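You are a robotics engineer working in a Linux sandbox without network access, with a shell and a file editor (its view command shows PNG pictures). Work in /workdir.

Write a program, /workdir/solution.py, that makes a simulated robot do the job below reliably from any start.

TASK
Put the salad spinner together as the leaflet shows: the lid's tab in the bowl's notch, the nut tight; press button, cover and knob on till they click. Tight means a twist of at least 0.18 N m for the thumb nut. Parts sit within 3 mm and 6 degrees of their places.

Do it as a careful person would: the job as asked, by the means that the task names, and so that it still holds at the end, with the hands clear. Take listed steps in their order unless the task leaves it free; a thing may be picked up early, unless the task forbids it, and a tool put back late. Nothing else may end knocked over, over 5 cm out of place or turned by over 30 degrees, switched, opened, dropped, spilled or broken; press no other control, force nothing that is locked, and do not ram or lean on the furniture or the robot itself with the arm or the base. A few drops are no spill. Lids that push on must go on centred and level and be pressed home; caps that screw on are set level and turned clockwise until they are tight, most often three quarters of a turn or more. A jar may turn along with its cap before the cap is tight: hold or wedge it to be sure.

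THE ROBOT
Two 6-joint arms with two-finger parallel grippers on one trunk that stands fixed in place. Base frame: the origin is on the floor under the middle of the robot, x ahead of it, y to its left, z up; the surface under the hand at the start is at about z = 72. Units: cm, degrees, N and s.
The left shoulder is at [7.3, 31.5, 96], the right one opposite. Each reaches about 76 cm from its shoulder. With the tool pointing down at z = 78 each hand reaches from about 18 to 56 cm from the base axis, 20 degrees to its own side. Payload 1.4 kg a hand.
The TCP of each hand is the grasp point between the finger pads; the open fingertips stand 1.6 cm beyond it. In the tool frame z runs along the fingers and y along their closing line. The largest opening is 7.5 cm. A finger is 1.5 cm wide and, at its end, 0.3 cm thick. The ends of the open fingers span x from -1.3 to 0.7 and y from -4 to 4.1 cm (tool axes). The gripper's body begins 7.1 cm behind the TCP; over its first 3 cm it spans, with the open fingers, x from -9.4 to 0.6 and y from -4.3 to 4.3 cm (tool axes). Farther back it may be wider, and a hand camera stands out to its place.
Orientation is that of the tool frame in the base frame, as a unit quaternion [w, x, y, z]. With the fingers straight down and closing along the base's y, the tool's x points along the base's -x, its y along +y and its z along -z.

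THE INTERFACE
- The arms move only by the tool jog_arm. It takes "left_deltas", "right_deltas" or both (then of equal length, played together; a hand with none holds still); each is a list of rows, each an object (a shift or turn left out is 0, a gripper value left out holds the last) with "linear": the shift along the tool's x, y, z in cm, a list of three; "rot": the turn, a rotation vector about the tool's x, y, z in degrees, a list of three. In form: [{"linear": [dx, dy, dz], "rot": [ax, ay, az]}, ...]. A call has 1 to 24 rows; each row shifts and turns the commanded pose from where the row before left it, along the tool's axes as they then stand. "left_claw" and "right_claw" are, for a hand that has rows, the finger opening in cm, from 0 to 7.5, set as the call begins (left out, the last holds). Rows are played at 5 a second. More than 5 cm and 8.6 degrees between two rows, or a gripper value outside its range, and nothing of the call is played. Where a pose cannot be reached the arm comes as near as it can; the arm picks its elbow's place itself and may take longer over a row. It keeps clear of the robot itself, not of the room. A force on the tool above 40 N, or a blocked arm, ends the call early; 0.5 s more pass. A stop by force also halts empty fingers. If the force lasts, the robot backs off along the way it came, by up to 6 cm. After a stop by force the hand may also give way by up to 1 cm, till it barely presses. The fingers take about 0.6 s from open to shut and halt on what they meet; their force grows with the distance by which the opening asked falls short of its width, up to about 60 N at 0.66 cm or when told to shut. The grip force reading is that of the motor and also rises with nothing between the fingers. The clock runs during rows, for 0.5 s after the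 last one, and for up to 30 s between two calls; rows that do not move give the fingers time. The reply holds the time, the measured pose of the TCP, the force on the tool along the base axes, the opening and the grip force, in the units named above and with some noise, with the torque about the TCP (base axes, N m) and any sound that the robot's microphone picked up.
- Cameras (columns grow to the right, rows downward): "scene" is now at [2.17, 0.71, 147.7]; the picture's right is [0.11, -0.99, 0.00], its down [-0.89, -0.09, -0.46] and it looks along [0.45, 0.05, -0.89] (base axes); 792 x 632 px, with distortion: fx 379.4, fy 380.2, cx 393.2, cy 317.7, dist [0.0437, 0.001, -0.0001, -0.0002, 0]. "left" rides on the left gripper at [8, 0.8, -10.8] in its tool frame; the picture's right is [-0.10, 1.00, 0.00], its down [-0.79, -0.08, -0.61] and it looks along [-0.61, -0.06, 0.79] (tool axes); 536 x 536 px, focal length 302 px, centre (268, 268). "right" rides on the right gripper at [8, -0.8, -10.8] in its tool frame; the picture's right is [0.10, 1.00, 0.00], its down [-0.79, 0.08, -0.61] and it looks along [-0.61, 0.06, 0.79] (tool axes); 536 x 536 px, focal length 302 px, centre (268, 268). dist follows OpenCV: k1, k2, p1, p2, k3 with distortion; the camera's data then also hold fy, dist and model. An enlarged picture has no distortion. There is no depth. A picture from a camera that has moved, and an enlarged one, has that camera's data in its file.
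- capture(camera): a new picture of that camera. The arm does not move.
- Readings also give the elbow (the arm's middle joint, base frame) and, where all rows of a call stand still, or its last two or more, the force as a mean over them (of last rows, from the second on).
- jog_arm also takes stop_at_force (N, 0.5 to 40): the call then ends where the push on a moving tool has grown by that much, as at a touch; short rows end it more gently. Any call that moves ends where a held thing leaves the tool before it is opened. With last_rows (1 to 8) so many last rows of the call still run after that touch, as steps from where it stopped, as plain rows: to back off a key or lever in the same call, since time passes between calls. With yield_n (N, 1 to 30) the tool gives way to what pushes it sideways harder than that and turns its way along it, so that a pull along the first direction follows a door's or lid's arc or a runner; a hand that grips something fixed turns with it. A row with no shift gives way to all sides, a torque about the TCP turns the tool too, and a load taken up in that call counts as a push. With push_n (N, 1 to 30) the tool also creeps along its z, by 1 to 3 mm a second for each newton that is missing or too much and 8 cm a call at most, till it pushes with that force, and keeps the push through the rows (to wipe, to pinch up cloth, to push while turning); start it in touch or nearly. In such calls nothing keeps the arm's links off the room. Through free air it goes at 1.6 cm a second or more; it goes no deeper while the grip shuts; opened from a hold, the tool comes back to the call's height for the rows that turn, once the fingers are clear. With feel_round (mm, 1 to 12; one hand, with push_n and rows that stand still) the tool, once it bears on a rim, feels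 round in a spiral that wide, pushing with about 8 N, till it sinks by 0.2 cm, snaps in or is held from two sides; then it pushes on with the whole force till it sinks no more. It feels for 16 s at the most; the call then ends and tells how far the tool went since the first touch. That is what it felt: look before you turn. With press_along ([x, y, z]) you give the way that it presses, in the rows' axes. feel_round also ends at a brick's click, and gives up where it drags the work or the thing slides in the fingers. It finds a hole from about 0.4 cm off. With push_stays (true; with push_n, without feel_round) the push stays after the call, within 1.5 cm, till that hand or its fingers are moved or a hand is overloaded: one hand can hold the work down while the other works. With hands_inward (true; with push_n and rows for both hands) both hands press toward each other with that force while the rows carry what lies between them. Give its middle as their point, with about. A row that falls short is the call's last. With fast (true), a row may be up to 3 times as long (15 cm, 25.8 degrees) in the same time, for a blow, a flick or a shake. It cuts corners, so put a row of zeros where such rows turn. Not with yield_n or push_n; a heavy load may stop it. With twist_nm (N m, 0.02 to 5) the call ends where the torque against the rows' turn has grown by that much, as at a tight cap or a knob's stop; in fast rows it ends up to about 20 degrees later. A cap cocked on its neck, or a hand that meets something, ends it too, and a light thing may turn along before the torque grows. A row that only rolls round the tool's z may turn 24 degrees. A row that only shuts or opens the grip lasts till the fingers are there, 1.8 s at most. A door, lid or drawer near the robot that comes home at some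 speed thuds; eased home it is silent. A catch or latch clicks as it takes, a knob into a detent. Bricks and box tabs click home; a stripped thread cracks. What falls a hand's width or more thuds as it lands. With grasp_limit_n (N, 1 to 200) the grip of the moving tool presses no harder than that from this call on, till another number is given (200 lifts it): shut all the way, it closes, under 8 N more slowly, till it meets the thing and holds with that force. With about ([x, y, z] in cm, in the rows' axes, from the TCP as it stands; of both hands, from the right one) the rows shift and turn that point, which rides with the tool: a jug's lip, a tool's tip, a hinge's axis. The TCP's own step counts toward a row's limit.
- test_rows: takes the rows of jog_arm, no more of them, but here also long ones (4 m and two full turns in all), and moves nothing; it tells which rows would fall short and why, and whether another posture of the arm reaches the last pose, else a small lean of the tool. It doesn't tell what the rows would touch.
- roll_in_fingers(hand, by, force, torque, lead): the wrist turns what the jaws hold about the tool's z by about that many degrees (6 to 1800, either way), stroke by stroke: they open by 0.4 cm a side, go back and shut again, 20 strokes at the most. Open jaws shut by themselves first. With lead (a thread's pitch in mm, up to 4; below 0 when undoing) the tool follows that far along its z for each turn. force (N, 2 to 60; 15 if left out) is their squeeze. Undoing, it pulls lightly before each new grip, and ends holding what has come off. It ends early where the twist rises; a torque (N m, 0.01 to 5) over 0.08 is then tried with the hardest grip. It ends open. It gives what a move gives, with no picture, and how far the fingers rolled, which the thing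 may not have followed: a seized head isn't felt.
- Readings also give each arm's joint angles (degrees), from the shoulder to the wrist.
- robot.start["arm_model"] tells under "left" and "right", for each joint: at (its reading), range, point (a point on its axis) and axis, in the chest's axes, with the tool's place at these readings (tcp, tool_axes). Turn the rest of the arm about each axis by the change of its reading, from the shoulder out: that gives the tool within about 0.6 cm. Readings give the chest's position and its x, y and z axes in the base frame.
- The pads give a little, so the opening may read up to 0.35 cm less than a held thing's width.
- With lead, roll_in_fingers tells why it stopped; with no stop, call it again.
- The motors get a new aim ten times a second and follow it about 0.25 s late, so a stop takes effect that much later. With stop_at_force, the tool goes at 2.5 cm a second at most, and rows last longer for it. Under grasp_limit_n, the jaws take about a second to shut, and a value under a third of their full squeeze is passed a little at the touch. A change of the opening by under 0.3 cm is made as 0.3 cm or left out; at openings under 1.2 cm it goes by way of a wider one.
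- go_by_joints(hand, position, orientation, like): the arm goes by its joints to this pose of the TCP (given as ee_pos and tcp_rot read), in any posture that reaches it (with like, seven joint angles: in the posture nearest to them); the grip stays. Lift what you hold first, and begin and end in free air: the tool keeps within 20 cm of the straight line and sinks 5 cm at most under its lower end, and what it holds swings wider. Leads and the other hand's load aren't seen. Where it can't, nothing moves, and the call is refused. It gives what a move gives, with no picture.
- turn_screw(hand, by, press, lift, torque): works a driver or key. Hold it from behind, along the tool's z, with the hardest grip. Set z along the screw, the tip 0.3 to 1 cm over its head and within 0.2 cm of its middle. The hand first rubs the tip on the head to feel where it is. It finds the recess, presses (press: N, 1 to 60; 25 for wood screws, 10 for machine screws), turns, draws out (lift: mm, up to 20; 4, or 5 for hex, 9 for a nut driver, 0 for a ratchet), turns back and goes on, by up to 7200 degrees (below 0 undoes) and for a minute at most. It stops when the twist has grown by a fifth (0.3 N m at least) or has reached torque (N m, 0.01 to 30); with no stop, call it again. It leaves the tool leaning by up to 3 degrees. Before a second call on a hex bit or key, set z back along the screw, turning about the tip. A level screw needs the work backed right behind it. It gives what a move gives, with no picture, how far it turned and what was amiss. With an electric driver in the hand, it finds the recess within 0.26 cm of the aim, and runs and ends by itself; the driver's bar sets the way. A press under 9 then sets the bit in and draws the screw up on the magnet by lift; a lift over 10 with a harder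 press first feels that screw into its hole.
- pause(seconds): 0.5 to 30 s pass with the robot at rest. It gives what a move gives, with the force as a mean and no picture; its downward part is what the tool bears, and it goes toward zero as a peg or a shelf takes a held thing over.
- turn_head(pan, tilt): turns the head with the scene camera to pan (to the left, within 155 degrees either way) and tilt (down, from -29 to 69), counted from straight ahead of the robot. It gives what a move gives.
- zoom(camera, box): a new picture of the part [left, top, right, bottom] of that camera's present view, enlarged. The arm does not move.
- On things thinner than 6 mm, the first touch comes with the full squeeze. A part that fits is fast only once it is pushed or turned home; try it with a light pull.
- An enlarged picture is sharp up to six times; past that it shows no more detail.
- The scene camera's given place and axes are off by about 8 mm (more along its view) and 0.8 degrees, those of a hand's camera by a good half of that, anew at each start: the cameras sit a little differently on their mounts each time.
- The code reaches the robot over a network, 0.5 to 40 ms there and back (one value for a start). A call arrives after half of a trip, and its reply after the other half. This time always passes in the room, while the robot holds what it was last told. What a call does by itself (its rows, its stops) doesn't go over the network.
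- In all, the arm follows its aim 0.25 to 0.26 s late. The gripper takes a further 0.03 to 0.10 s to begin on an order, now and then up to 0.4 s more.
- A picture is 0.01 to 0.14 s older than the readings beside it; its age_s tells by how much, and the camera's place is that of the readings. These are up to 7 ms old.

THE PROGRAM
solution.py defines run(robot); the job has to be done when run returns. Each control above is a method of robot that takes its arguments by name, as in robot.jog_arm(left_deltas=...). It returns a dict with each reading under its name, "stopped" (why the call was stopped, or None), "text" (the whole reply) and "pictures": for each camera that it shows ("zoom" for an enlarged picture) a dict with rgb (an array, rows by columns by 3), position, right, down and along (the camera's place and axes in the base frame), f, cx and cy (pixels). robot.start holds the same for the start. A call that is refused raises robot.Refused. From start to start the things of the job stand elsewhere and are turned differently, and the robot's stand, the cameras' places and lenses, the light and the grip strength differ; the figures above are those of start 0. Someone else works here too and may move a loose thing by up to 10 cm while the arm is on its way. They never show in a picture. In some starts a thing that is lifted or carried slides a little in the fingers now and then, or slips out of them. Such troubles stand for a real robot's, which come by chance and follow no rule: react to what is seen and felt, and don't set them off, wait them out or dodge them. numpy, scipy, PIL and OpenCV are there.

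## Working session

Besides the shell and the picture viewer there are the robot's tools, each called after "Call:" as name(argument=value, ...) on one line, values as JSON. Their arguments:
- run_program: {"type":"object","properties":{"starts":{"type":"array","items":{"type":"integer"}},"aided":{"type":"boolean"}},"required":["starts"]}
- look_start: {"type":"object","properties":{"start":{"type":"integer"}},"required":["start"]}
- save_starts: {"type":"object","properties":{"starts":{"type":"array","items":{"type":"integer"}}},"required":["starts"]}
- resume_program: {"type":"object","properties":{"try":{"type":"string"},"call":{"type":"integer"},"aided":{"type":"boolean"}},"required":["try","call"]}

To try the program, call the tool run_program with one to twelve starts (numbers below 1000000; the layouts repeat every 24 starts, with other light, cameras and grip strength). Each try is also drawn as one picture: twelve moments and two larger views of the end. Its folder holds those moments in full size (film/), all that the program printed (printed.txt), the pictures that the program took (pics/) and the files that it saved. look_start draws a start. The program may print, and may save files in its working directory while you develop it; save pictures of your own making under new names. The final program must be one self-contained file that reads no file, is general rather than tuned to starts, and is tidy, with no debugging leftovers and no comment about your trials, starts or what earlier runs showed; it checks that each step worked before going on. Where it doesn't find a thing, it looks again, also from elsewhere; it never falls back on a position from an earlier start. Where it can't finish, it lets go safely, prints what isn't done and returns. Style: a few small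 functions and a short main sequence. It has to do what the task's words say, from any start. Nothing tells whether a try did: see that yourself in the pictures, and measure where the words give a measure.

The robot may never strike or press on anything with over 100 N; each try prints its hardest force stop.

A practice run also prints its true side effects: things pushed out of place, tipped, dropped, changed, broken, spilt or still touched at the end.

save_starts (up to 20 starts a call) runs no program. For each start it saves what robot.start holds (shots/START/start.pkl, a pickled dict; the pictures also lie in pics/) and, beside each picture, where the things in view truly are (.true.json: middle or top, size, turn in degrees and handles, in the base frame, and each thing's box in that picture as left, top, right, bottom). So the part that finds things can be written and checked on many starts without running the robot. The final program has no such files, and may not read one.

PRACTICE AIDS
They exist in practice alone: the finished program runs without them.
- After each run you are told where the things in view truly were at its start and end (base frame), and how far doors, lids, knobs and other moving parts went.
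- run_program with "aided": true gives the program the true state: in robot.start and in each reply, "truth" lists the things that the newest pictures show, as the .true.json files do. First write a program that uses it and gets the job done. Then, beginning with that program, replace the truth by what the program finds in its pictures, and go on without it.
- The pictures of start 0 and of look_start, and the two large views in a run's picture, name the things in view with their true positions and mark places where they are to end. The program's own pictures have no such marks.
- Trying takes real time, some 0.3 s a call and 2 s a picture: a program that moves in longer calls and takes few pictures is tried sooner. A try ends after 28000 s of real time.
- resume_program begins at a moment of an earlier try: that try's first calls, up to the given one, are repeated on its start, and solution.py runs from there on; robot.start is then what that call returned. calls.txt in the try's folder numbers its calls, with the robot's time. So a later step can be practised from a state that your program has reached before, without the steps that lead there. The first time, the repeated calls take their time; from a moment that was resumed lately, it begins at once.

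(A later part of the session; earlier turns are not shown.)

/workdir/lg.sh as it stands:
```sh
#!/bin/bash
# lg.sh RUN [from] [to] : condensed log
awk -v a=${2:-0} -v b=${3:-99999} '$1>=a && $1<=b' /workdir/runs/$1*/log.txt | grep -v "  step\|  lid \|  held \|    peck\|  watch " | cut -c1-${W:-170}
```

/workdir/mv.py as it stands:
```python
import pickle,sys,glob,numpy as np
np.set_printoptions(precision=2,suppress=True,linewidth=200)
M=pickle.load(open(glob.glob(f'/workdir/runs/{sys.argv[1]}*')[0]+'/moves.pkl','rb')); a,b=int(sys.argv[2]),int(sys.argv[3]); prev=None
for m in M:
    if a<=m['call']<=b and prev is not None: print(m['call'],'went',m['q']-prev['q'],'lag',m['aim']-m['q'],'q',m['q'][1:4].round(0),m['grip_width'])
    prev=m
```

```bash
cd /workdir; sed -i 's#/workdir/runs/$1\*/log.txt#/workdir/runs/$1*/log.txt#' lg.sh; W=190 ./lg.sh 044_start3 0 2000 | grep -v "  find\|align\|learn\|lens\|  bowl\|press\|track\|at grip" | cut -c1-175
```

```text
   6    9    REPLY capture ['taken']
  59   57 == checkpoint survey real 63 cpu 19
  61   57   refind basket 0.89 (56.61 -24.13 72.80 t0.0 y-0.9)
  61   57   plan basket right home cost 0.02 q [ 15.19  43.    -3.81 -65.61   0.03  -3.87] [ 37.58  54.45 -25.18 -55.54   3.64   3.87] grip [-2.54  7.83  7.84]
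  65   64   sight basket 0.87 (56.48 -24.12 72.68 t0.4 y-2.3) [-0.13  0.02 -0.12 -0.37  0.06 -0.  ]
  69   69   sight basket 0.82 (56.42 -24.08 72.65 t0.4 y-1.7) [-0.05  0.04 -0.02 -0.03  0.05 -0.  ]
  72   71   sight basket 0.81 (56.43 -24.06 72.64 t0.2 y2.1) [ 0.    0.02 -0.01  0.24  0.03 -0.  ]
  75   76   gripped 0.50 want 0.46 [-0.03  0.16 -0.09 -0.07 -1.1   0.48]
  77   78 == checkpoint held basket real 78 cpu 22
  90   89   PECK basket 9.00 to [-0.63  0.16  7.36  1.19 -0.79 -0.02]
 102   96   PECK basket 1.90 to [-0.04 -0.14  1.46  1.26  0.09 -3.03]
 104   96   down [ 0.   -0.16  0.62  1.28  0.35 -3.07]
 104   96 == checkpoint down basket real 99 cpu 23
 111  106   INSPECT basket 0.77 (55.66 -1.40 72.91 t0.0 y29.5) [0.16 0.01 0.03] yaw -0.48
 111  106    TRUTH basket [55.0, -2.1, 76.6] t0 y-57.0
 111  106 == checkpoint basket real 105 cpu 24
 113  106   refind drive plate 0.77 (58.88 -46.70 73.82 t0.0 y20.5)
 113  106   plan drive plate right home cost 0.03 q [-19.76  55.52 -14.57 -71.95   5.57   5.99] [ 29.49  51.86 -24.31 -58.99   0.75  -2.42] grip [-0.47  0.27  2.35]
 117  115   sight drive plate 0.73 (58.70 -46.76 73.50 t0.7 y20.0) [-0.18 -0.06 -0.32 -0.66 -0.34 -0.5 ]
 121  119   sight drive plate 0.75 (58.72 -46.70 73.56 t0.7 y20.6) [0.03 0.06 0.06 0.02 0.69 0.63]
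 125  122   sight drive plate 0.73 (58.74 -46.67 73.58 t0.6 y20.7) [ 0.02  0.03  0.02  0.15 -0.11  0.09]
 129  128   gripped 1.48 want 1.54 [-0.04  0.03 -0.08 -0.93  0.19 -0.36]
 131  129 == checkpoint held drive plate real 120 cpu 27
 144  141   PECK drive plate 2.30 to [-0.3  -0.1   1.14  0.68 -0.05  0.14]
 150  144   PECK drive plate 0.80 to [-0.16 -0.07  0.06  0.84  0.19  0.22]
 152  145   down [-0.07 -0.06  0.01  0.91  0.02  0.22]
 152  145 == checkpoint down drive plate real 138 cpu 28
 159  155   INSPECT drive plate 0.81 (55.60 -1.39 80.70 t0.1 y60.1) [0.06 0.02 0.1 ] yaw 0.11
 159  155    TRUTH plate [55.1, -2.0, 82.1] t0 y60.0
 159  155 == checkpoint drive plate real 144 cpu 30
 161  155   refind lid 0.83 (57.32 23.23 73.91 t0.0 y-87.0)
 161  155   plan lid left home cost 0.18 q [ -9.2   43.42  10.68 -94.25 -12.57 -16.23] [-36.78  51.74 -26.09 -66.99   3.14   2.83] grip [ 3.07 -0.67  3.23]
 165  165   sight lid 0.73 (57.22 23.10 73.56 t0.3 y-86.6) [-0.1  -0.13 -0.35  0.26 -0.    0.38]
 169  171   sight lid 0.76 (57.20 23.06 73.51 t0.3 y-86.6) [-0.02 -0.04 -0.04  0.    0.03  0.03]
 173  175   sight lid 0.77 (57.22 23.14 73.52 t0.2 y-86.6) [ 0.02  0.08  0.01 -0.13  0.02  0.04]
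 176  180   gripped 0.67 want 0.76 [-0.17 -0.02 -0.17  0.08  0.2   0.49]
 178  182 == checkpoint held lid real 163 cpu 36
 187  190   PECK lid 3.00 to [-0.39 -0.13  1.85 -0.79 -0.01 -0.37]
 193  193   PECK lid 0.80 to [-0.18 -0.01  0.31 -0.39  0.41 -0.01]
 195  194   down [ 0.    0.02  0.05 -0.24  0.16  0.04]
 195  194 == checkpoint down lid real 179 cpu 38
 203  204   INSPECT lid 0.81 (55.61 -1.37 82.30 t0.1 y-90.0) [0.03 0.01 0.06] yaw -0.04
 203  204    TRUTH lid [54.9, -2.0, 84.4] t0 y-90.0
 203  204 == checkpoint lid real 187 cpu 39
 205  204   refind bush 0.92 (46.58 42.98 72.55 t0.5 y-0.2)
 205  204   plan bush left home cost 0.30 q [  17.87   33.65   41.51 -117.     -2.94   -4.97] [-33.59  48.01 -14.72 -74.78   1.1    0.37] grip [-0.75 -0.2   1.93]
 209  213   sight bush 0.76 (46.20 43.16 72.51 t0.6 y-0.8) [-0.46  0.11  0.1   0.07  0.61  0.01]
 213  217   sight bush 0.78 (46.17 43.15 72.50 t0.6 y-0.9) [-0.03 -0.02 -0.01 -0.07  0.03  0.  ]
 217  220   sight bush 0.78 (46.18 43.09 72.47 t0.7 y0.1) [ 0.02 -0.06 -0.03  0.13 -0.02 -0.  ]
 220  224   gripped 3.05 want 3.20 [-0.18 -0.04 -0.2  -0.31  0.32 -0.24]
 223  226 == checkpoint held bush real 203 cpu 42
 236  239   PECK bush 3.05 to [-0.06 -0.06  2.18 -0.56 -0.43 -0.52]
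 243  243   PECK bush 1.65 to [-0.15 -0.09  0.92 -0.69  0.37 -0.27]
 248  248   down [ 0.04 -0.03  0.19 -0.72  0.15 -0.21]
 248  248 == checkpoint down bush real 227 cpu 45
 253  252   INSPECT bush 0.79 (55.61 -1.39 81.68 t0.2 y-44.9) [0.03 0.01 0.15] yaw 0.08
 253  252    TRUTH bush [55.1, -2.1, 82.3] t0 y20.0
 255  259 == checkpoint bush real 234 cpu 46
 257  259   refind small gear 0.78 (36.94 34.67 72.79 t25.2 y47.7)
 258  259   plan small gear left to (31.55 9.45 72.91 t5.0 y-0.0) cost 2.07 q [  5.71  35.4   25.18 -62.3    1.49  -4.79] [-41.41  57.95 -10.7  -28.82  -0.01  -5.76] grip [ 0.
 262  266   sight small gear 0.91 (36.71 35.00 72.41 t24.7 y47.3) [-0.15  0.41 -0.55  0.8   0.63 -0.19]
 266  271   sight small gear 0.01 (36.06 34.39 71.88 t23.5 y110.4) [ -0.66  -0.61  -0.53  10.23   3.13 -24.63]
 266  271   MISHAP small gear it is not where it was
 270  276   refind small gear 0.01 (37.10 35.84 75.91 t27.9 y106.9)
 272  276   plan small gear left home cost 0.57 q [  -0.35   18.58   69.05 -121.31  -16.04  -24.67] [-35.39  53.1  -29.64 -58.26  10.38  14.66] grip [-0.17  0.64  1.71]
 276  285   sight small gear 0.75 (34.20 27.60 71.79 t0.7 y48.6) [-0.    0.19 -0.61  0.48  0.58  0.44]
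 280  289   sight small gear 0.77 (34.20 27.53 71.73 t0.7 y48.4) [-0.   -0.06 -0.06 -0.06 -0.01 -0.12]
 284  292   sight small gear 0.76 (34.24 27.56 71.71 t0.6 y48.7) [ 0.04  0.02 -0.02 -0.03 -0.07  0.29]
 287  297   gripped 2.46 want 2.60 [-0.17 -0.01 -0.06 -0.01  0.31  0.37]
 290  299 == checkpoint held small gear real 266 cpu 54
 306  312   PECK small gear 1.55 to [-0.19  0.01  0.57 -0.87  0.57 -0.12]
 308  314   down [-0.11  0.   -0.03 -0.89  0.59 -0.31]
 308  314 == checkpoint down small gear real 285 cpu 57
 313  318   INSPECT small gear 0.76 (55.50 -1.33 83.15 t0.3 y59.9) [0.13 0.02 0.35] yaw -0.22
 313  318    TRUTH gear [55.0, -2.0, 83.9] t0 y150.0
 315  324 == checkpoint small gear real 292 cpu 57
 317  324   refind large gear 0.81 (40.69 22.15 73.29 t0.3 y23.7)
 317  324   plan large gear right home cost 0.04 q [ 56.72  65.89 -28.24 -78.76  -1.39  -5.24] [ 25.79  37.87  -1.67 -77.58   3.23   0.43] grip [-0.67 -0.39  2.63]
 322  337   sight large gear 0.78 (40.90 22.31 73.12 t0.3 y23.5) [-0.24 -0.11  0.7   0.45 -0.07 -0.16]
 326  341   sight large gear 0.79 (40.66 22.38 73.02 t0.3 y23.6) [-0.24  0.07 -0.1  -0.06 -0.03  0.07]
 330  344   sight large gear 0.81 (40.76 22.34 73.07 t0.4 y23.7) [ 0.1  -0.03  0.05  0.18 -0.04  0.11]
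 335  351   gripped 1.88 want 2.04 [-0.13  0.05  0.04  0.09 -0.4  -0.28]
 338  353 == checkpoint held large gear real 312 cpu 62
 353  366   PECK large gear 4.63 to [-0.03 -0.03  4.04 -0.78 -2.15 -0.53]
 362  372   PECK large gear 1.10 to [-0.24 -0.    0.2  -0.66  0.93 -0.41]
 367  376   down [-0.08 -0.02  0.05 -0.63  0.56 -0.53]
 367  376 == checkpoint down large gear real 342 cpu 65
 372  380   INSPECT large gear 0.72 (55.66 -4.90 83.16 t0.4 y-0.5) [0.07 0.02 0.39] yaw -0.61
 372  380    TRUTH gear [55.1, -5.5, 84.8] t0 y-1.0
 374  387 == checkpoint large gear real 348 cpu 66
 376  387   refind button 0.92 (37.77 42.73 71.99 t0.4 y0.9)
 376  387   plan button left home cost 0.03 q [  19.68   20.94   52.45 -104.65    4.09    7.49] [-27.71  48.1  -23.49 -56.13  -2.35  -4.35] grip [-0.47 -0.27  3.2 ]
 380  393   sight button 0.83 (37.52 43.07 71.79 t0.8 y0.1) [-0.06  0.58 -0.61  0.78  0.81  0.  ]
 384  397   sight button 0.79 (37.42 43.21 71.79 t1.1 y-1.3) [-0.1   0.13 -0.    0.35 -0.05 -0.  ]
 388  400   sight button 0.67 (37.55 43.03 71.72 t0.6 y2.8) [ 0.13 -0.18 -0.07 -0.53  0.    0.  ]
 391  404   gripped 2.66 want 2.80 [-0.15 -0.03 -0.06 -0.29 -0.38 -0.54]
 394  406 == checkpoint held button real 363 cpu 69
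 409  422   PECK button 1.38 to [ 0.09  0.    0.23 -0.45  0.42  0.36]
 411  423   down [ 0.11 -0.01  0.06 -0.49  0.36  0.29]
 411  423 == checkpoint down button real 383 cpu 73
 415  427    REPLY go_by_joints ['heard: snap']
 421  431   INSPECT button 0.85 (55.69 4.55 82.21 t0.3 y-58.7) [0.12 0.1  0.32] yaw 0.24
 421  431    TRUTH button [55.0, 4.0, 83.5] t0 y85.0
 423  438 == checkpoint button real 396 cpu 73
 425  438   refind cover 0.94 (37.38 -2.20 72.07 t0.0 y122.7)
 426  438   plan cover left to (31.50 25.50 72.80 t0.0 y-120.0) cost 5.97 q [-47.26  51.49  -8.61 -54.24  -2.99 -12.32] [ -8.47  18.47  49.63 -73.34   8.06  65.78] grip [ 0.05
 430  448   sight cover 0.88 (37.24 -2.40 71.95 t0.2 y122.9) [ 0.02 -0.21 -0.45  0.14 -0.05  0.23]
 434  452   sight cover 0.83 (37.09 -2.52 71.93 t0.3 y122.6) [-0.15 -0.12 -0.02  0.08 -0.15 -0.25]
 437  454   sight cover 0.83 (37.05 -2.58 71.92 t0.0 y122.8) [-0.04 -0.06 -0.01 -0.22  0.19  0.14]
 443  462   gripped 5.77 want 5.80 [-0.03  0.02 -0.1   0.51 -0.53 -0.11]
 446  463 == checkpoint held cover real 422 cpu 79
 457  478   laid (31.73 25.45 71.67 t1.3 y-120.2) lowest 71.60
 465  487   refind cover 0.93 (31.90 25.25 72.09 t0.0 y-120.4)
 466  487   plan cover right home cost 3.28 q [ 66.42  58.18  -9.23 -95.19  -4.36  -7.67] [ 18.32  56.64 -35.09 -40.55  42.7   62.01] grip [ 0.88 -0.    2.66]
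 471  500   sight cover 0.85 (31.97 25.36 72.30 t0.4 y-120.6) [ 0.19  0.22 -0.1   0.4   0.03 -0.18]
 475  503   sight cover 0.89 (31.96 25.36 72.30 t0.5 y-120.6) [-0.01  0.   -0.    0.11  0.17  0.  ]
 480  507   sight cover 0.87 (31.85 25.41 72.37 t0.5 y-120.6) [-0.11  0.05  0.07 -0.06 -0.22 -0.06]
 484  512   gripped 5.77 want 5.80 [ 0.09 -0.   -0.15  0.87 -0.16  0.44]
 487  513 == checkpoint held cover real 456 cpu 82
 501  527   PECK cover 5.50 to [-0.01  0.05  4.78 -0.28 -3.21 -0.04]
 514  536   PECK cover 2.60 to [-0.12  0.14  2.01 -1.21 -1.65 -0.84]
 523  542   PECK cover 1.75 to [-0.22  0.05  0.9  -1.69 -1.34  0.11]
 528  545   down [ 0.05  0.03  0.21 -1.67 -1.5   0.19]
 528  545 == checkpoint down cover real 492 cpu 88
 535  551    REPLY go_by_joints ['heard: snap']
 541  555   INSPECT cover 0.86 (55.63 -3.32 82.27 t0.1 y-89.7) [0.05 0.02 0.1 ] yaw 0.28
 541  555    TRUTH cover [55.1, -4.0, 83.8] t0 y-90.0
 544  564 == checkpoint cover real 511 cpu 89
 546  564   refind crank 0.90 (38.90 -38.15 72.73 t0.4 y81.1)
 547  564   plan crank right to (34.30 2.75 72.80 t0.0 y-120.0) cost 3.51 q [-11.82  37.81  20.12 -59.72   0.35 -44.99] [ 53.34  42.24  10.57 -54.24   0.56  48.76] grip [ 5.36
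 551  572   sight crank 0.84 (38.44 -38.04 72.79 t0.4 y81.6) [-0.61  0.25  0.36  0.02  0.61  0.54]
 555  576   sight crank 0.77 (38.43 -38.02 72.77 t0.6 y81.5) [-0.01  0.02 -0.02 -0.26 -0.08 -0.11]
 559  579   sight crank 0.82 (38.45 -38.06 72.77 t0.9 y81.5) [ 0.03 -0.04 -0.    0.28  0.62 -0.06]
 563  584   gripped 0.64 want 0.80 [-0.    0.05  0.01 -0.74  0.08  0.66]
 566  586 == checkpoint held crank real 528 cpu 93
 576  601   laid (34.52 2.97 72.03 t0.1 y-120.2) lowest 72.03
 585  614   refind crank 0.92 (34.73 3.00 72.17 t0.1 y-120.4)
 585  614   plan crank right home cost 0.99 q [ 50.88  31.25  33.41 -86.69 -14.09 -36.5 ] [ 19.44  45.93 -27.47 -42.76  10.99  20.49] grip [ 5.8  -0.3   2.59]
 589  622   sight crank 0.86 (34.52 2.97 71.98 t0.4 y-120.4) [-0.12 -0.03 -0.43 -0.36  0.17  0.05]
 592  626   STOPPED it found no way there; nothing moved
```

```bash
cd /workdir && tail -8 runs/044_start3/calls.txt; python mv.py 044_start3 586 594; W=190 ./lg.sh 044_start2 440 2000 | grep -v "  find\|align\|learn\|lens\|  bowl\|track\|at grip" | cut -c1-175 | head -230
```

```text
586 616.5 s jog_arm
587 621.5 s jog_arm
588 622.2 s go_by_joints
589 622.2 s zoom
590 625.1 s jog_arm
591 626.0 s jog_arm
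592 631.2 s jog_arm
593 632.0 s go_by_joints
586 went [-0.21  0.    0.02  0.22 -0.01 -0.1 ] lag [-0.28 -1.04  0.45  0.74  0.   -0.83] q [  0.   0. -10.] 7.45
587 went [100.53  19.8   27.73 -58.99 -12.59 -36.  ] lag [ 0.32  0.88  0.73 -2.69 -0.6  -0.53] q [ 20.  28. -69.] 7.45
588 went [ 0.17  1.51  2.25 -4.74 -0.01 -0.1 ] lag [ 0.14  1.01  0.6  -1.67 -0.58 -0.43] q [ 21.  30. -73.] 7.45
590 went [ 0.03  0.02  0.13 -1.08  0.01 -0.  ] lag [ 0.11  0.99  0.47 -0.59 -0.6  -0.43] q [ 22.  30. -74.] 2.55
591 went [ 0.19  4.41  1.64 -4.98 -0.6  -0.4 ] lag [ 0.34  1.01  0.48 -1.61 -0.81 -0.77] q [ 26.  32. -79.] 2.55
593 went [-97.6  -25.28 -31.91  68.27  13.3   35.  ] lag [-0.47 -1.27 -0.77  0.99  1.25  1.15] q [  1.   0. -11.] 2.55
594 went [-3.31 -0.51 -0.08  1.23  0.79  1.4 ] lag [-0.35 -1.08 -1.18  0.96  0.9   0.9 ] q [  0.   0. -10.] 2.55
 441  441 == checkpoint held button real 389 cpu 71
 454  454   PECK button 1.38 to [ 0.07 -0.04  0.53 -0.44 -0.71 -0.75]
 456  456   down [ 0.07 -0.02  0.07 -0.31 -0.69 -0.67]
 456  456 == checkpoint down button real 404 cpu 73
 457  457   press 3 [-2.3, 2.1, 4.4] [-0.02, -0.06, -0.03] dq [-0.05  0.01  0.07  0.06  0.08 -0.1 ]
 458  458   press 6 [-1.1, 0.9, 7.5] [0.01, -0.06, 0.0] dq [-0.05  0.07  0.1   0.16  0.09 -0.1 ]
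 459  458    REPLY go_by_joints ['heard: snap']
 459  458   press 9 [0.5, -0.3, 10.0] [-0.02, -0.12, 0.03] dq [-0.08  0.03  0.29  0.17  0.17 -0.09]
 465  463   INSPECT button 0.90 (54.23 9.46 82.24 t0.3 y-45.6) [0.04 0.06 0.26] yaw 0.42
 465  463    TRUTH button [55.0, 8.8, 83.5] t0 y-80.0
 467  469 == checkpoint button real 414 cpu 74
 469  469   refind cover 0.92 (35.27 7.33 72.10 t0.1 y134.5)
 470  469   plan cover left to (31.50 22.50 72.80 t0.0 y-135.0) cost 5.77 q [-36.79  41.23  12.68 -61.17  -2.96  -8.46] [-13.21  24.61  41.45 -68.79   6.99  57.89] grip [ 0.05
 474  478   sight cover 0.91 (35.16 7.37 72.16 t0.7 y133.1) [ 0.02  0.07 -0.24  0.23  0.58 -1.41]
 478  482   sight cover 0.91 (35.17 7.30 72.17 t0.7 y133.1) [ 0.02 -0.07  0.01 -0.18  0.04 -0.02]
 481  484   sight cover 0.89 (35.25 7.33 72.18 t0.7 y133.3) [ 0.07  0.03  0.01  0.05 -0.04  0.14]
 487  492   gripped 5.76 want 5.80 [-0.2  -0.13 -0.53 -1.01  0.04 -0.24]
 490  493 == checkpoint held cover real 439 cpu 79
 499  506   laid (31.66 22.47 72.01 t1.3 y-135.2) lowest 71.93
 507  514   refind cover 0.93 (31.66 22.29 72.08 t0.1 y-134.0)
 508  514   plan cover right home cost 3.50 q [ 66.87  54.04  -1.79 -97.41 -14.49 -19.42] [ 23.78  59.78 -40.73 -43.44  40.5   53.61] grip [ 0.88 -0.    2.66]
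 513  527   sight cover 0.86 (31.74 22.97 72.09 t0.7 y-134.6) [ 0.21  0.78 -0.32  0.81  0.   -0.64]
 517  530   sight cover 0.86 (31.57 23.10 72.04 t0.7 y-134.6) [-0.17  0.13 -0.05  0.07 -0.07 -0.01]
 521  533   sight cover 0.85 (31.60 23.08 71.96 t0.8 y-134.6) [ 0.02 -0.02 -0.08  0.01  0.09  0.01]
 524  537   gripped 5.76 want 5.80 [-0.05 -0.01 -0.1  -0.14  0.01 -0.08]
 527  539 == checkpoint held cover real 468 cpu 82
 542  553   PECK cover 5.50 to [ 0.21 -0.15  4.73 -0.09 -2.45  0.05]
 551  558   PECK cover 2.60 to [-0.16 -0.23  1.71  0.37 -0.25  0.34]
 557  563   PECK cover 1.75 to [-0.31  0.04  0.78  1.2   0.42 -0.14]
 562  567   down [-0.1   0.05  0.4   1.42  0.19 -0.16]
 562  567 == checkpoint down cover real 503 cpu 88
 563  568   press 3 [1.4, 1.0, 6.5] [-0.21, 0.19, 0.06] dq [-0.07  0.11 -0.05  0.15 -0.03  0.01]
 564  569   press 6 [0.4, 0.7, 7.4] [-0.11, 0.07, 0.01] dq [-0.05  0.23 -0.02  0.16 -0.12  0.01]
 565  569   press 9 [3.7, -0.5, 13.5] [-0.21, 0.07, 0.09] dq [-0.08  0.38  0.16 -0.13  0.18  0.01]
 566  570   press 12 [1.5, 0.0, 15.1] [-0.17, 0.11, 0.0] dq [-0.1   0.41  0.28 -0.03  0.19  0.01]
 567  571   press 15 [-0.2, -0.3, 16.5] [-0.13, 0.13, 0.01] dq [-0.08  0.52  0.3   0.09  0.17  0.  ]
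 568  572   press 18 [0.4, -0.2, 20.5] [-0.07, 0.07, 0.03] dq [-0.04  0.68  0.54  0.15  0.08  0.01]
 569  572   press 22 [2.4, -0.1, 24.3] [-0.03, 0.09, -0.02] dq [-0.05  0.81  0.49  0.18 -0.02  0.01]
 570  573   press 26 [2.6, 1.4, 25.8] [0.02, 0.01, 0.04] dq [-0.02  1.49  0.47  0.28 -0.01  0.  ]
 571  574    REPLY go_by_joints ['stopped (right hand): the arm was blocked; the commanded pose is now the measured one']
 571  574   MISHAP cover the right arm stopped (right hand): the arm was blocked; the commanded pose is now the measured one
 579  584   laid (31.82 23.71 71.69 t2.6 y-134.3) lowest 71.48
 588  598   refind cover 0.91 (31.79 22.76 72.08 t0.2 y-135.5)
 589  598   plan cover right home cost 3.50 q [ 67.25  55.15  -4.22 -95.68 -15.84 -20.81] [ 23.79  59.68 -40.54 -43.54  40.5   53.6 ] grip [ 0.88 -0.    2.66]
 594  610   sight cover 0.86 (31.83 23.38 72.00 t0.6 y-136.1) [ 0.17  0.73 -0.42  0.8   0.12 -0.54]
 598  613   sight cover 0.87 (31.69 23.51 72.00 t0.7 y-136.1) [-0.13  0.13  0.    0.11 -0.14 -0.06]
 601  615   sight cover 0.85 (31.73 23.49 71.94 t0.7 y-136.3) [ 0.04 -0.02 -0.07 -0.    0.07 -0.21]
 604  619   gripped 5.76 want 5.80 [ 0.03 -0.1  -0.04 -0.21 -0.11 -0.24]
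 607  621 == checkpoint held cover real 548 cpu 91
 621  634   PECK cover 5.50 to [ 0.02  0.    4.74 -0.84 -2.93 -0.26]
 631  640   PECK cover 2.60 to [-0.2   0.02  1.54 -0.97 -0.61 -0.34]
 640  645   PECK cover 1.75 to [ 0.05  0.01  0.93 -0.99 -0.63 -0.45]
 645  649   down [ 0.36  0.08  0.6  -0.75 -1.16 -0.35]
 645  649 == checkpoint down cover real 583 cpu 97
 646  650   press 3 [-0.8, 0.4, 5.9] [-0.07, 0.0, 0.04] dq [ 0.02  0.18 -0.22  0.29  0.01  0.  ]
 647  650   press 6 [0.9, -0.2, 8.9] [-0.09, 0.05, -0.05] dq [ 0.05  0.27 -0.23  0.38 -0.19  0.  ]
 648  651   press 9 [2.4, 1.1, 14.3] [-0.21, 0.12, -0.04] dq [ 0.01  0.16  0.3  -0.09 -0.09 -0.1 ]
 649  652   press 12 [0.2, -0.6, 15.6] [-0.13, 0.1, -0.02] dq [ 0.03  0.28  0.27  0.28 -0.09  0.  ]
 650  653   press 15 [1.7, 1.2, 17.9] [-0.15, 0.18, 0.0] dq [ 0.07  0.45  0.31  0.43 -0.19 -0.01]
 651  654   press 18 [1.5, 0.5, 20.1] [-0.08, 0.14, -0.04] dq [ 0.03  0.57  0.61  0.42 -0.21 -0.  ]
 652  654   press 22 [-0.8, 0.1, 23.4] [0.03, 0.05, -0.03] dq [ 0.1   0.69  0.59  0.5  -0.3   0.  ]
 653  655    REPLY go_by_joints ['stopped (right hand): the arm was blocked; the commanded pose is now the measured one']
 653  655   MISHAP cover the right arm stopped (right hand): the arm was blocked; the commanded pose is now the measured one
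 660  665   laid (32.09 24.03 71.77 t2.4 y-136.4) lowest 71.57
 669  678   refind cover 0.90 (32.43 23.54 72.09 t0.1 y-136.7)
 670  678   plan cover right home cost 3.56 q [ 67.05  57.17  -8.4  -93.36 -16.38 -21.68] [ 23.8   59.83 -40.82 -43.41  40.5   53.6 ] grip [ 0.88 -0.    2.66]
 675  691   sight cover 0.87 (32.51 24.07 71.97 t0.5 y-137.5) [ 0.21  0.63 -0.43  0.6   0.01 -0.8 ]
 679  694   sight cover 0.88 (32.32 24.27 72.08 t0.7 y-137.3) [-0.19  0.2   0.1   0.2  -0.19  0.14]
 682  696   sight cover 0.85 (32.33 24.26 71.99 t0.7 y-137.5) [ 0.01 -0.01 -0.09 -0.01  0.07 -0.11]
 688  703   gripped 5.76 want 5.80 [ 0.06 -0.02 -0.08 -0.5  -0.18 -0.2 ]
 691  705 == checkpoint held cover real 623 cpu 100
 703  717   PECK cover 5.50 to [-0.35 -0.04  4.65 -0.96 -1.89 -0.31]
 711  722   PECK cover 2.60 to [-0.17  0.01  1.67 -1.03 -0.56 -0.31]
 717  727   PECK cover 1.75 to [-0.27 -0.01  0.93 -1.19 -0.15  0.21]
 722  730   down [ 0.05 -0.01  0.16 -1.08 -0.51  0.34]
 722  730 == checkpoint down cover real 655 cpu 105
 723  732   press 3 [3.2, 0.2, 7.0] [0.07, 0.06, -0.01] dq [ 0.02  0.17 -0.14  0.13 -0.   -0.  ]
 724  732   press 6 [1.8, 0.6, 9.2] [0.17, 0.16, 0.01] dq [ 0.07  0.27 -0.06  0.11 -0.12  0.  ]
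 725  733   press 9 [-4.0, -2.1, 9.6] [0.24, 0.07, -0.04] dq [0.03 0.41 0.01 0.31 0.08 0.1 ]
 726  734   press 12 [3.1, -0.2, 16.8] [0.07, 0.14, -0.04] dq [-0.06  0.64 -0.08  0.3   0.28  0.  ]
 727  735   press 15 [2.0, -0.6, 18.6] [0.14, 0.06, 0.01] dq [-0.08  0.72  0.04  0.33  0.48  0.1 ]
 728  735    REPLY go_by_joints ['heard: snap']
 728  735   press 18 [4.4, 0.5, 21.1] [0.02, 0.41, 0.16] dq [-0.11  0.86  0.44  0.21  0.39  0.  ]
 734  740   INSPECT cover 0.82 (54.33 1.40 82.27 t0.1 y-89.7) [0.01 0.01 0.08] yaw 0.31
 734  740    TRUTH cover [54.9, 0.9, 83.8] t0 y-91.0
 737  749 == checkpoint cover real 673 cpu 107
 739  749   refind crank 0.85 (42.48 -26.57 72.59 t0.6 y146.8)
 740  749   plan crank right to (31.30 5.75 72.80 t0.0 y-120.0) cost 2.65 q [  9.16  37.31  20.51 -60.15  -0.28 -16.82] [ 57.05  45.11   4.6  -51.98   0.27  28.52] grip [ 5.33
 744  757   sight crank 0.81 (42.41 -26.74 72.67 t0.3 y146.2) [-0.14 -0.13  0.22  0.4   0.45 -0.57]
 748  762   sight crank 0.83 (42.51 -26.77 72.63 t0.4 y146.0) [ 0.1  -0.03 -0.04  0.21  0.05 -0.19]
 752  764   sight crank 0.82 (42.52 -26.69 72.58 t0.3 y146.2) [ 0.01  0.08 -0.05 -0.36 -0.29  0.23]
 756  770   gripped 0.67 want 0.80 [-0.13  0.02 -0.17  0.82 -0.49  0.43]
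 759  771 == checkpoint held crank real 691 cpu 111
 769  784   laid (31.33 5.90 71.72 t0.4 y-119.9) lowest 71.71
 778  795   refind crank 0.87 (31.47 5.32 72.10 t0.1 y-119.3)
 778  795   plan crank left home cost 0.88 q [ -47.76   30.92   53.06 -125.93   -9.47   -8.13] [-36.24  48.95 -23.78 -67.5    2.81   4.05] grip [ 5.06 -0.76  2.66]
 782  804   sight crank 0.13 (32.41 5.54 75.02 t4.1 y-118.4) [ 1.05  0.24  2.62 -0.93 -4.05  0.91]
 782  804   MISHAP crank it is not where it was
 786  810   refind crank 0.91 (31.45 5.31 72.16 t0.1 y-119.3)
 786  810   plan crank left home cost 0.88 q [ -47.81   30.96   53.15 -126.17   -9.36   -8.14] [-36.25  48.94 -23.76 -67.51   2.8    4.05] grip [ 5.06 -0.76  2.66]
 790  819   sight crank 0.89 (31.49 5.38 72.17 t0.3 y-120.1) [ 0.13  0.08 -0.23  0.    0.36 -0.88]
 794  824   sight crank 0.86 (31.48 5.38 72.19 t0.4 y-120.1) [-0.02 -0.    0.02  0.06  0.03 -0.01]
 797  826   sight crank 0.89 (31.50 5.37 72.23 t0.2 y-119.8) [ 0.02 -0.    0.03  0.04 -0.14  0.31]
 801  831   gripped 0.67 want 0.80 [ 0.11 -0.01 -0.   -0.13 -0.04 -0.11]
 804  833 == checkpoint held crank real 728 cpu 116
 816  844   PECK crank 2.05 to [ 0.03  0.02  1.28  0.54 -1.24  0.15]
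 824  849   PECK crank 0.90 to [-0.17  0.01  0.26  0.53 -0.12  0.09]
 829  852   down [ 0.08  0.02  0.08  0.58 -0.51  0.14]
 829  852 == checkpoint down crank real 753 cpu 120
 834  856   INSPECT crank 0.69 (54.39 0.01 86.47 t18.5 y-90.6) [0.09 0.08 1.49] yaw -0.16
 834  856    TRUTH arm [55.0, -3.5, 86.8] t18 y-91.0 | knob [51.5, 39.9, 74.0] t85 y47.0
 836  863 == checkpoint crank real 761 cpu 121
 838  863   refind nut 0.93 (37.79 -43.18 71.94 t0.4 y1.1)
 838  863   plan nut right home cost 0.09 q [ -24.59   23.75   57.43 -118.19    5.95    4.55] [ 31.59  44.66 -23.57 -58.35  -0.87  -5.82] grip [-0.64  0.17  1.74]
 842  870   sight nut 0.84 (37.80 -43.56 72.55 t0.4 y-0.4) [ 0.23 -0.66  0.14 -0.04  0.15 -0.  ]
 846  874   sight nut 0.80 (37.71 -43.74 72.39 t0.3 y2.1) [-0.08 -0.17 -0.16  0.16  0.02 -0.  ]
 850  877   sight nut 0.79 (37.73 -43.78 72.27 t0.5 y2.3) [ 0.02 -0.05 -0.11 -0.18 -0.07  0.  ]
 853  881   gripped 2.41 want 2.60 [-0.04 -0.   -0.04  1.22 -0.25  0.1 ]
 856  883 == checkpoint held nut real 776 cpu 124
 869  896   PECK nut 0.40 to [ 0.12  0.01 -0.03  0.03  0.1   0.14]
 874  900   down [ 0.13  0.01 -0.03  0.07  0.09  0.15]
 874  900 == checkpoint down nut real 794 cpu 126
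 879  904   INSPECT nut 0.86 (54.45 0.14 87.34 t0.1 y44.4) [0.14 0.06 0.16] yaw -0.40
 879  904    TRUTH nut [54.9, -0.5, 88.1] t0 y13.0
 881  910 == checkpoint nut real 801 cpu 127
 886  919   crank 0.81 (54.28 -0.01 86.21 t13.7 y-89.5) [ 0.1   0.48 13.68]
 887  919   nut 0.83 [ 0.09  0.07 -0.02] height 0.73
 892  926   nut 0.82 [-0.41 -0.31 -0.03] height 0.70
 896  930      at 38 [-0.31 -0.04 -0.07]
 910  942    TRUTH arm [54.8, -3.7, 86.7] t13 y-90.0 | nut [54.8, -0.8, 88.0] t0 y-95.0 | bowl [54.9, 2.8, 76.9] t0 y-92.0
 915  950   nut 0.79 [-0.01 -0.22 -0.03] height 0.67
 920  954      at 38 [0.08 0.01 0.26]
 934  967    TRUTH arm [54.1, -4.5, 86.8] t13 y-99.0 | nut [54.5, -1.6, 88.0] t0 y153.0 | bowl [55.1, 1.7, 76.9] t0 y-100.0
 939  975   nut 0.52 [-0.4  -0.28 -0.12] height 0.55
 941  977      at 40 [-0.02 -0.09 -0.06]
 956  990    TRUTH arm [53.6, -5.0, 86.7] t12 y-104.0 | nut [54.2, -2.2, 88.0] t0 y36.0 | bowl [55.2, 1.1, 76.9] t0 y-105.0
 962  999   nut 0.41 [-0.31  0.01 -0.12] height 0.43
 962  999   MISHAP nut it is out of sight
 970 1015   crank 0.39 (53.78 -1.64 86.31 t5.3 y13.5) [0.08 0.58 5.32]
 971 1015   nut 0.86 [0.15 0.11 0.04] height 0.59
 976 1023   nut 0.81 [-0.45 -0.43 -0.06] height 0.53
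 978 1024      at 42 [ 0.1  -0.11 -0.08]
 993 1038    TRUTH arm [53.4, -5.1, 86.7] t12 y-106.0 | nut [54.2, -2.3, 87.9] t0 y-83.0 | bowl [55.3, 1.1, 76.9] t0 y-105.0
 998 1046   nut 0.84 [-0.13 -0.12 -0.03] height 0.49
 999 1047      at 43 [-0.06 -0.09 -0.11]
1015 1061    TRUTH arm [53.1, -5.5, 86.7] t11 y-111.0 | nut [54.1, -2.8, 87.9] t0 y158.0 | bowl [55.4, 0.4, 76.9] t0 y-110.0
1021 1070   nut 0.54 [-0.25 -0.08 -0.08] height 0.41
1023 1072      at 43 [-0.06 -0.07 -0.08]
1039 1086    TRUTH arm [52.7, -5.9, 86.7] t11 y-116.0 | nut [54.0, -3.4, 87.9] t0 y35.0 | bowl [55.6, -0.2, 76.9] t0 y-116.0
1045 1096   nut 0.45 [-0.2  -0.19 -0.11] height 0.31
1045 1096   MISHAP nut it is out of sight
1053 1111   crank 0.79 (53.26 -2.81 86.02 t10.8 y-115.8) [ 0.05  0.28 10.83]
1054 1111   nut 0.85 [0.15 0.1  0.05] height 0.47
1059 1118   nut 0.82 [-0.36 -0.26 -0.02] height 0.45
1061 1119      at 44 [ 0.01 -0.12 -0.38]
1064 1121   nut 0.83 [-0.02 -0.01  0.01] height 0.46
1065 1122      at 44 [ 0.08 -0.21 -0.14]
1081 1136    TRUTH arm [52.7, -6.0, 86.7] t10 y-117.0 | nut [54.0, -3.5, 87.8] t0 y-90.0 | bowl [55.6, -0.3, 76.9] t0 y-116.0
1087 1145   nut 0.82 [-0.15 -0.14 -0.05] height 0.40
1089 1147      at 45 [ 0.13 -0.07 -0.56]
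1092 1148   nut 0.82 [ 0.02  0.01 -0.02] height 0.38
1093 1149      at 45 [ 0.04 -0.1  -0.02]
1109 1163    TRUTH arm [52.5, -6.3, 86.7] t10 y-120.0 | nut [53.9, -3.8, 87.8] t0 y143.0 | bowl [55.7, -0.8, 76.9] t0 y-120.0
1115 1172   nut 0.82 [-0.08 -0.36 -0.02] height 0.36
1118 1175      at 46 [ 0.22 -0.05  0.02]
1135 1190    TRUTH arm [52.2, -6.4, 86.7] t9 y-124.0 | nut [53.8, -4.1, 87.7] t0 y15.0 | bowl [55.8, -1.2, 76.9] t0 y-123.0
1141 1200   nut 0.80 [-0.09 -0.23 -0.03] height 0.33
1144 1202      at 47 [-0.   -0.04 -0.27]
1161 1217    TRUTH arm [52.2, -6.4, 86.8] t8 y-127.0 | nut [53.8, -4.1, 87.7] t0 y-109.0 | bowl [55.8, -1.2, 76.9] t0 y-123.0
1167 1228   nut 0.83 [ 0.02 -0.12 -0.03] height 0.30
1171 1231      at 47 [-0.02 -0.05  0.19]
1188 1246    TRUTH arm [52.1, -6.5, 86.8] t7 y-130.0 | nut [53.8, -4.3, 87.6] t0 y123.0 | bowl [55.9, -1.5, 76.9] t0 y-125.0
1194 1256   nut 0.82 [-0.03 -0.19 -0.06] height 0.24
1197 1258      at 47 [-0.17 -0.07  0.22]
1214 1273    TRUTH arm [51.9, -6.7, 86.8] t6 y-135.0 | nut [53.7, -4.7, 87.6] t0 y-9.0 | bowl [56.0, -1.9, 76.9] t0 y-129.0
1220 1283   nut 0.82 [-0.01 -0.34 -0.06] height 0.18
1223 1286      at 48 [ 0.05 -0.11 -0.15]
1248 1306    TRUTH arm [51.9, -6.7, 86.9] t5 y-135.0 | nut [53.7, -4.7, 87.5] t0 y-144.0 | bowl [55.9, -1.9, 76.9] t0 y-128.0
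1254 1316   nut 0.78 [-0.08 -0.06 -0.04] height 0.14
1256 1318      at 48 [ 0.05 -0.14 -0.09]
1281 1339    TRUTH arm [51.8, -6.7, 86.9] t4 y-136.0 | nut [53.6, -4.7, 87.5] t0 y82.0 | bowl [55.8, -1.9, 76.9] t0 y-128.0
1287 1349   nut 0.84 [-0.08  0.02 -0.05] height 0.09
1288 1350      at 48 [-0.03 -0.12 -0.14]
1313 1371    TRUTH arm [51.7, -6.7, 86.9] t3 y-136.0 | nut [53.6, -4.7, 87.5] t0 y-54.0 | bowl [55.7, -2.0, 76.9] t0 y-128.0
1319 1381   nut 0.78 [-0.11 -0.03 -0.07] height 0.02
1320 1381      at 49 [ 0.06 -0.13 -0.02]
1346 1403    TRUTH arm [51.7, -6.8, 87.0] t1 y-133.0 | nut [53.4, -4.7, 87.4] t0 y169.0 | bowl [55.6, -2.0, 76.9] t0 y-127.0
1352 1413   nut 0.79 [-0.1  -0.01 -0.03] height -0.01
1353 1414      at 49 [ 0.18 -0.11 -0.05]
1379 1436    TRUTH arm [51.8, -6.9, 87.0] t0 y-127.0 | nut [53.3, -4.7, 87.4] t0 y33.0 | bowl [55.5, -1.9, 76.9] t0 y-126.0
1385 1446   nut 0.86 [-0.12  0.05 -0.05] height -0.06
1386 1447      at 49 [ 0.11 -0.01 -0.13]
1399 1458      turn 22 2.39 [ 0.33 -2.3 ] M 0.19
1400 1459      turn 24 2.39 [ 0.35 -3.14] M 0.33
1401 1460      turn 25 2.39 [ 0.32 -2.89] M 0.41
1402 1461      turn 26 2.41 [ 0.26 -3.14] M 0.48
1402 1461    TRUTH arm [51.7, -7.1, 87.0] t1 y-123.0 | nut [53.1, -4.9, 87.4] t1 y-41.0 | bowl [55.4, -2.0, 77.0] t1 y-127.0
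1411 1476   crank 0.77 (52.73 -4.22 85.74 t0.2 y-122.0) [0.05 0.01 0.22]
1412 1476   nut 0.88 [ 0.17  0.1  -0.04] height -0.04
1414 1483 == checkpoint tight real 1458 cpu 145
1416 1483   refind knob 0.91 (49.65 41.91 73.70 t85.7 y-49.3)
1417 1483   plan knob left to (31.58 26.32 73.89 t85.0 y-30.0) cost 2.92 q [  7.75  60.86 -22.07 -39.71   1.21 -61.02] [-11.62  33.97  29.39 -60.84  -1.53 -18.3 ] grip [-0.87 
1421 1493   sight knob 0.87 (49.99 41.79 73.95 t86.5 y-48.8) [ 0.21 -0.24  0.47  0.68  0.32 -1.97]
1425 1497   sight knob 0.85 (50.01 41.70 73.90 t86.2 y-50.7) [ 0.02 -0.09 -0.05 -0.2  -0.13  0.11]
1430 1500   sight knob 0.84 (50.02 41.81 73.95 t86.5 y-49.6) [0.01 0.11 0.05 0.17 0.14 0.27]
1434 1505   gripped 2.28 want 2.40 [ 0.01 -0.06 -0.01  0.74 -0.45 -0.04]
1437 1507 == checkpoint held knob real 1476 cpu 149
1446 1518   laid (31.70 26.34 73.04 t85.3 y-30.1) lowest 71.95
1454 1528   refind knob 0.85 (31.57 26.05 72.94 t86.6 y-26.9)
1454 1528   plan knob left home cost 0.45 q [-16.9   67.47 -16.84 -12.44   7.7   -8.56] [-42.33  42.41 -10.25 -79.17   6.62   6.61] grip [-0.87  0.    2.19]
1458 1535   sight knob 0.94 (31.52 26.18 73.49 t89.1 y-29.4) [ 0.17  0.31  0.    1.29  2.1  -1.43]
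1462 1539   sight knob 0.93 (31.63 26.10 73.49 t88.4 y-27.5) [ 0.11 -0.08 -0.   -0.34 -0.57 -0.13]
1465 1541   sight knob 0.90 (31.61 26.11 73.46 t88.8 y-32.4) [-0.02  0.01 -0.03  0.17  0.3   0.34]
1471 1548   gripped 2.30 want 2.40 [-0.08 -0.06 -0.33  0.42  0.84 -0.56]
1474 1549 == checkpoint held knob real 1504 cpu 151
1477 1555   mate 0.77 [-0.09  0.01  0.07  0.31  0.15  0.34]
1480 1557 Traceback (most recent call last):
```

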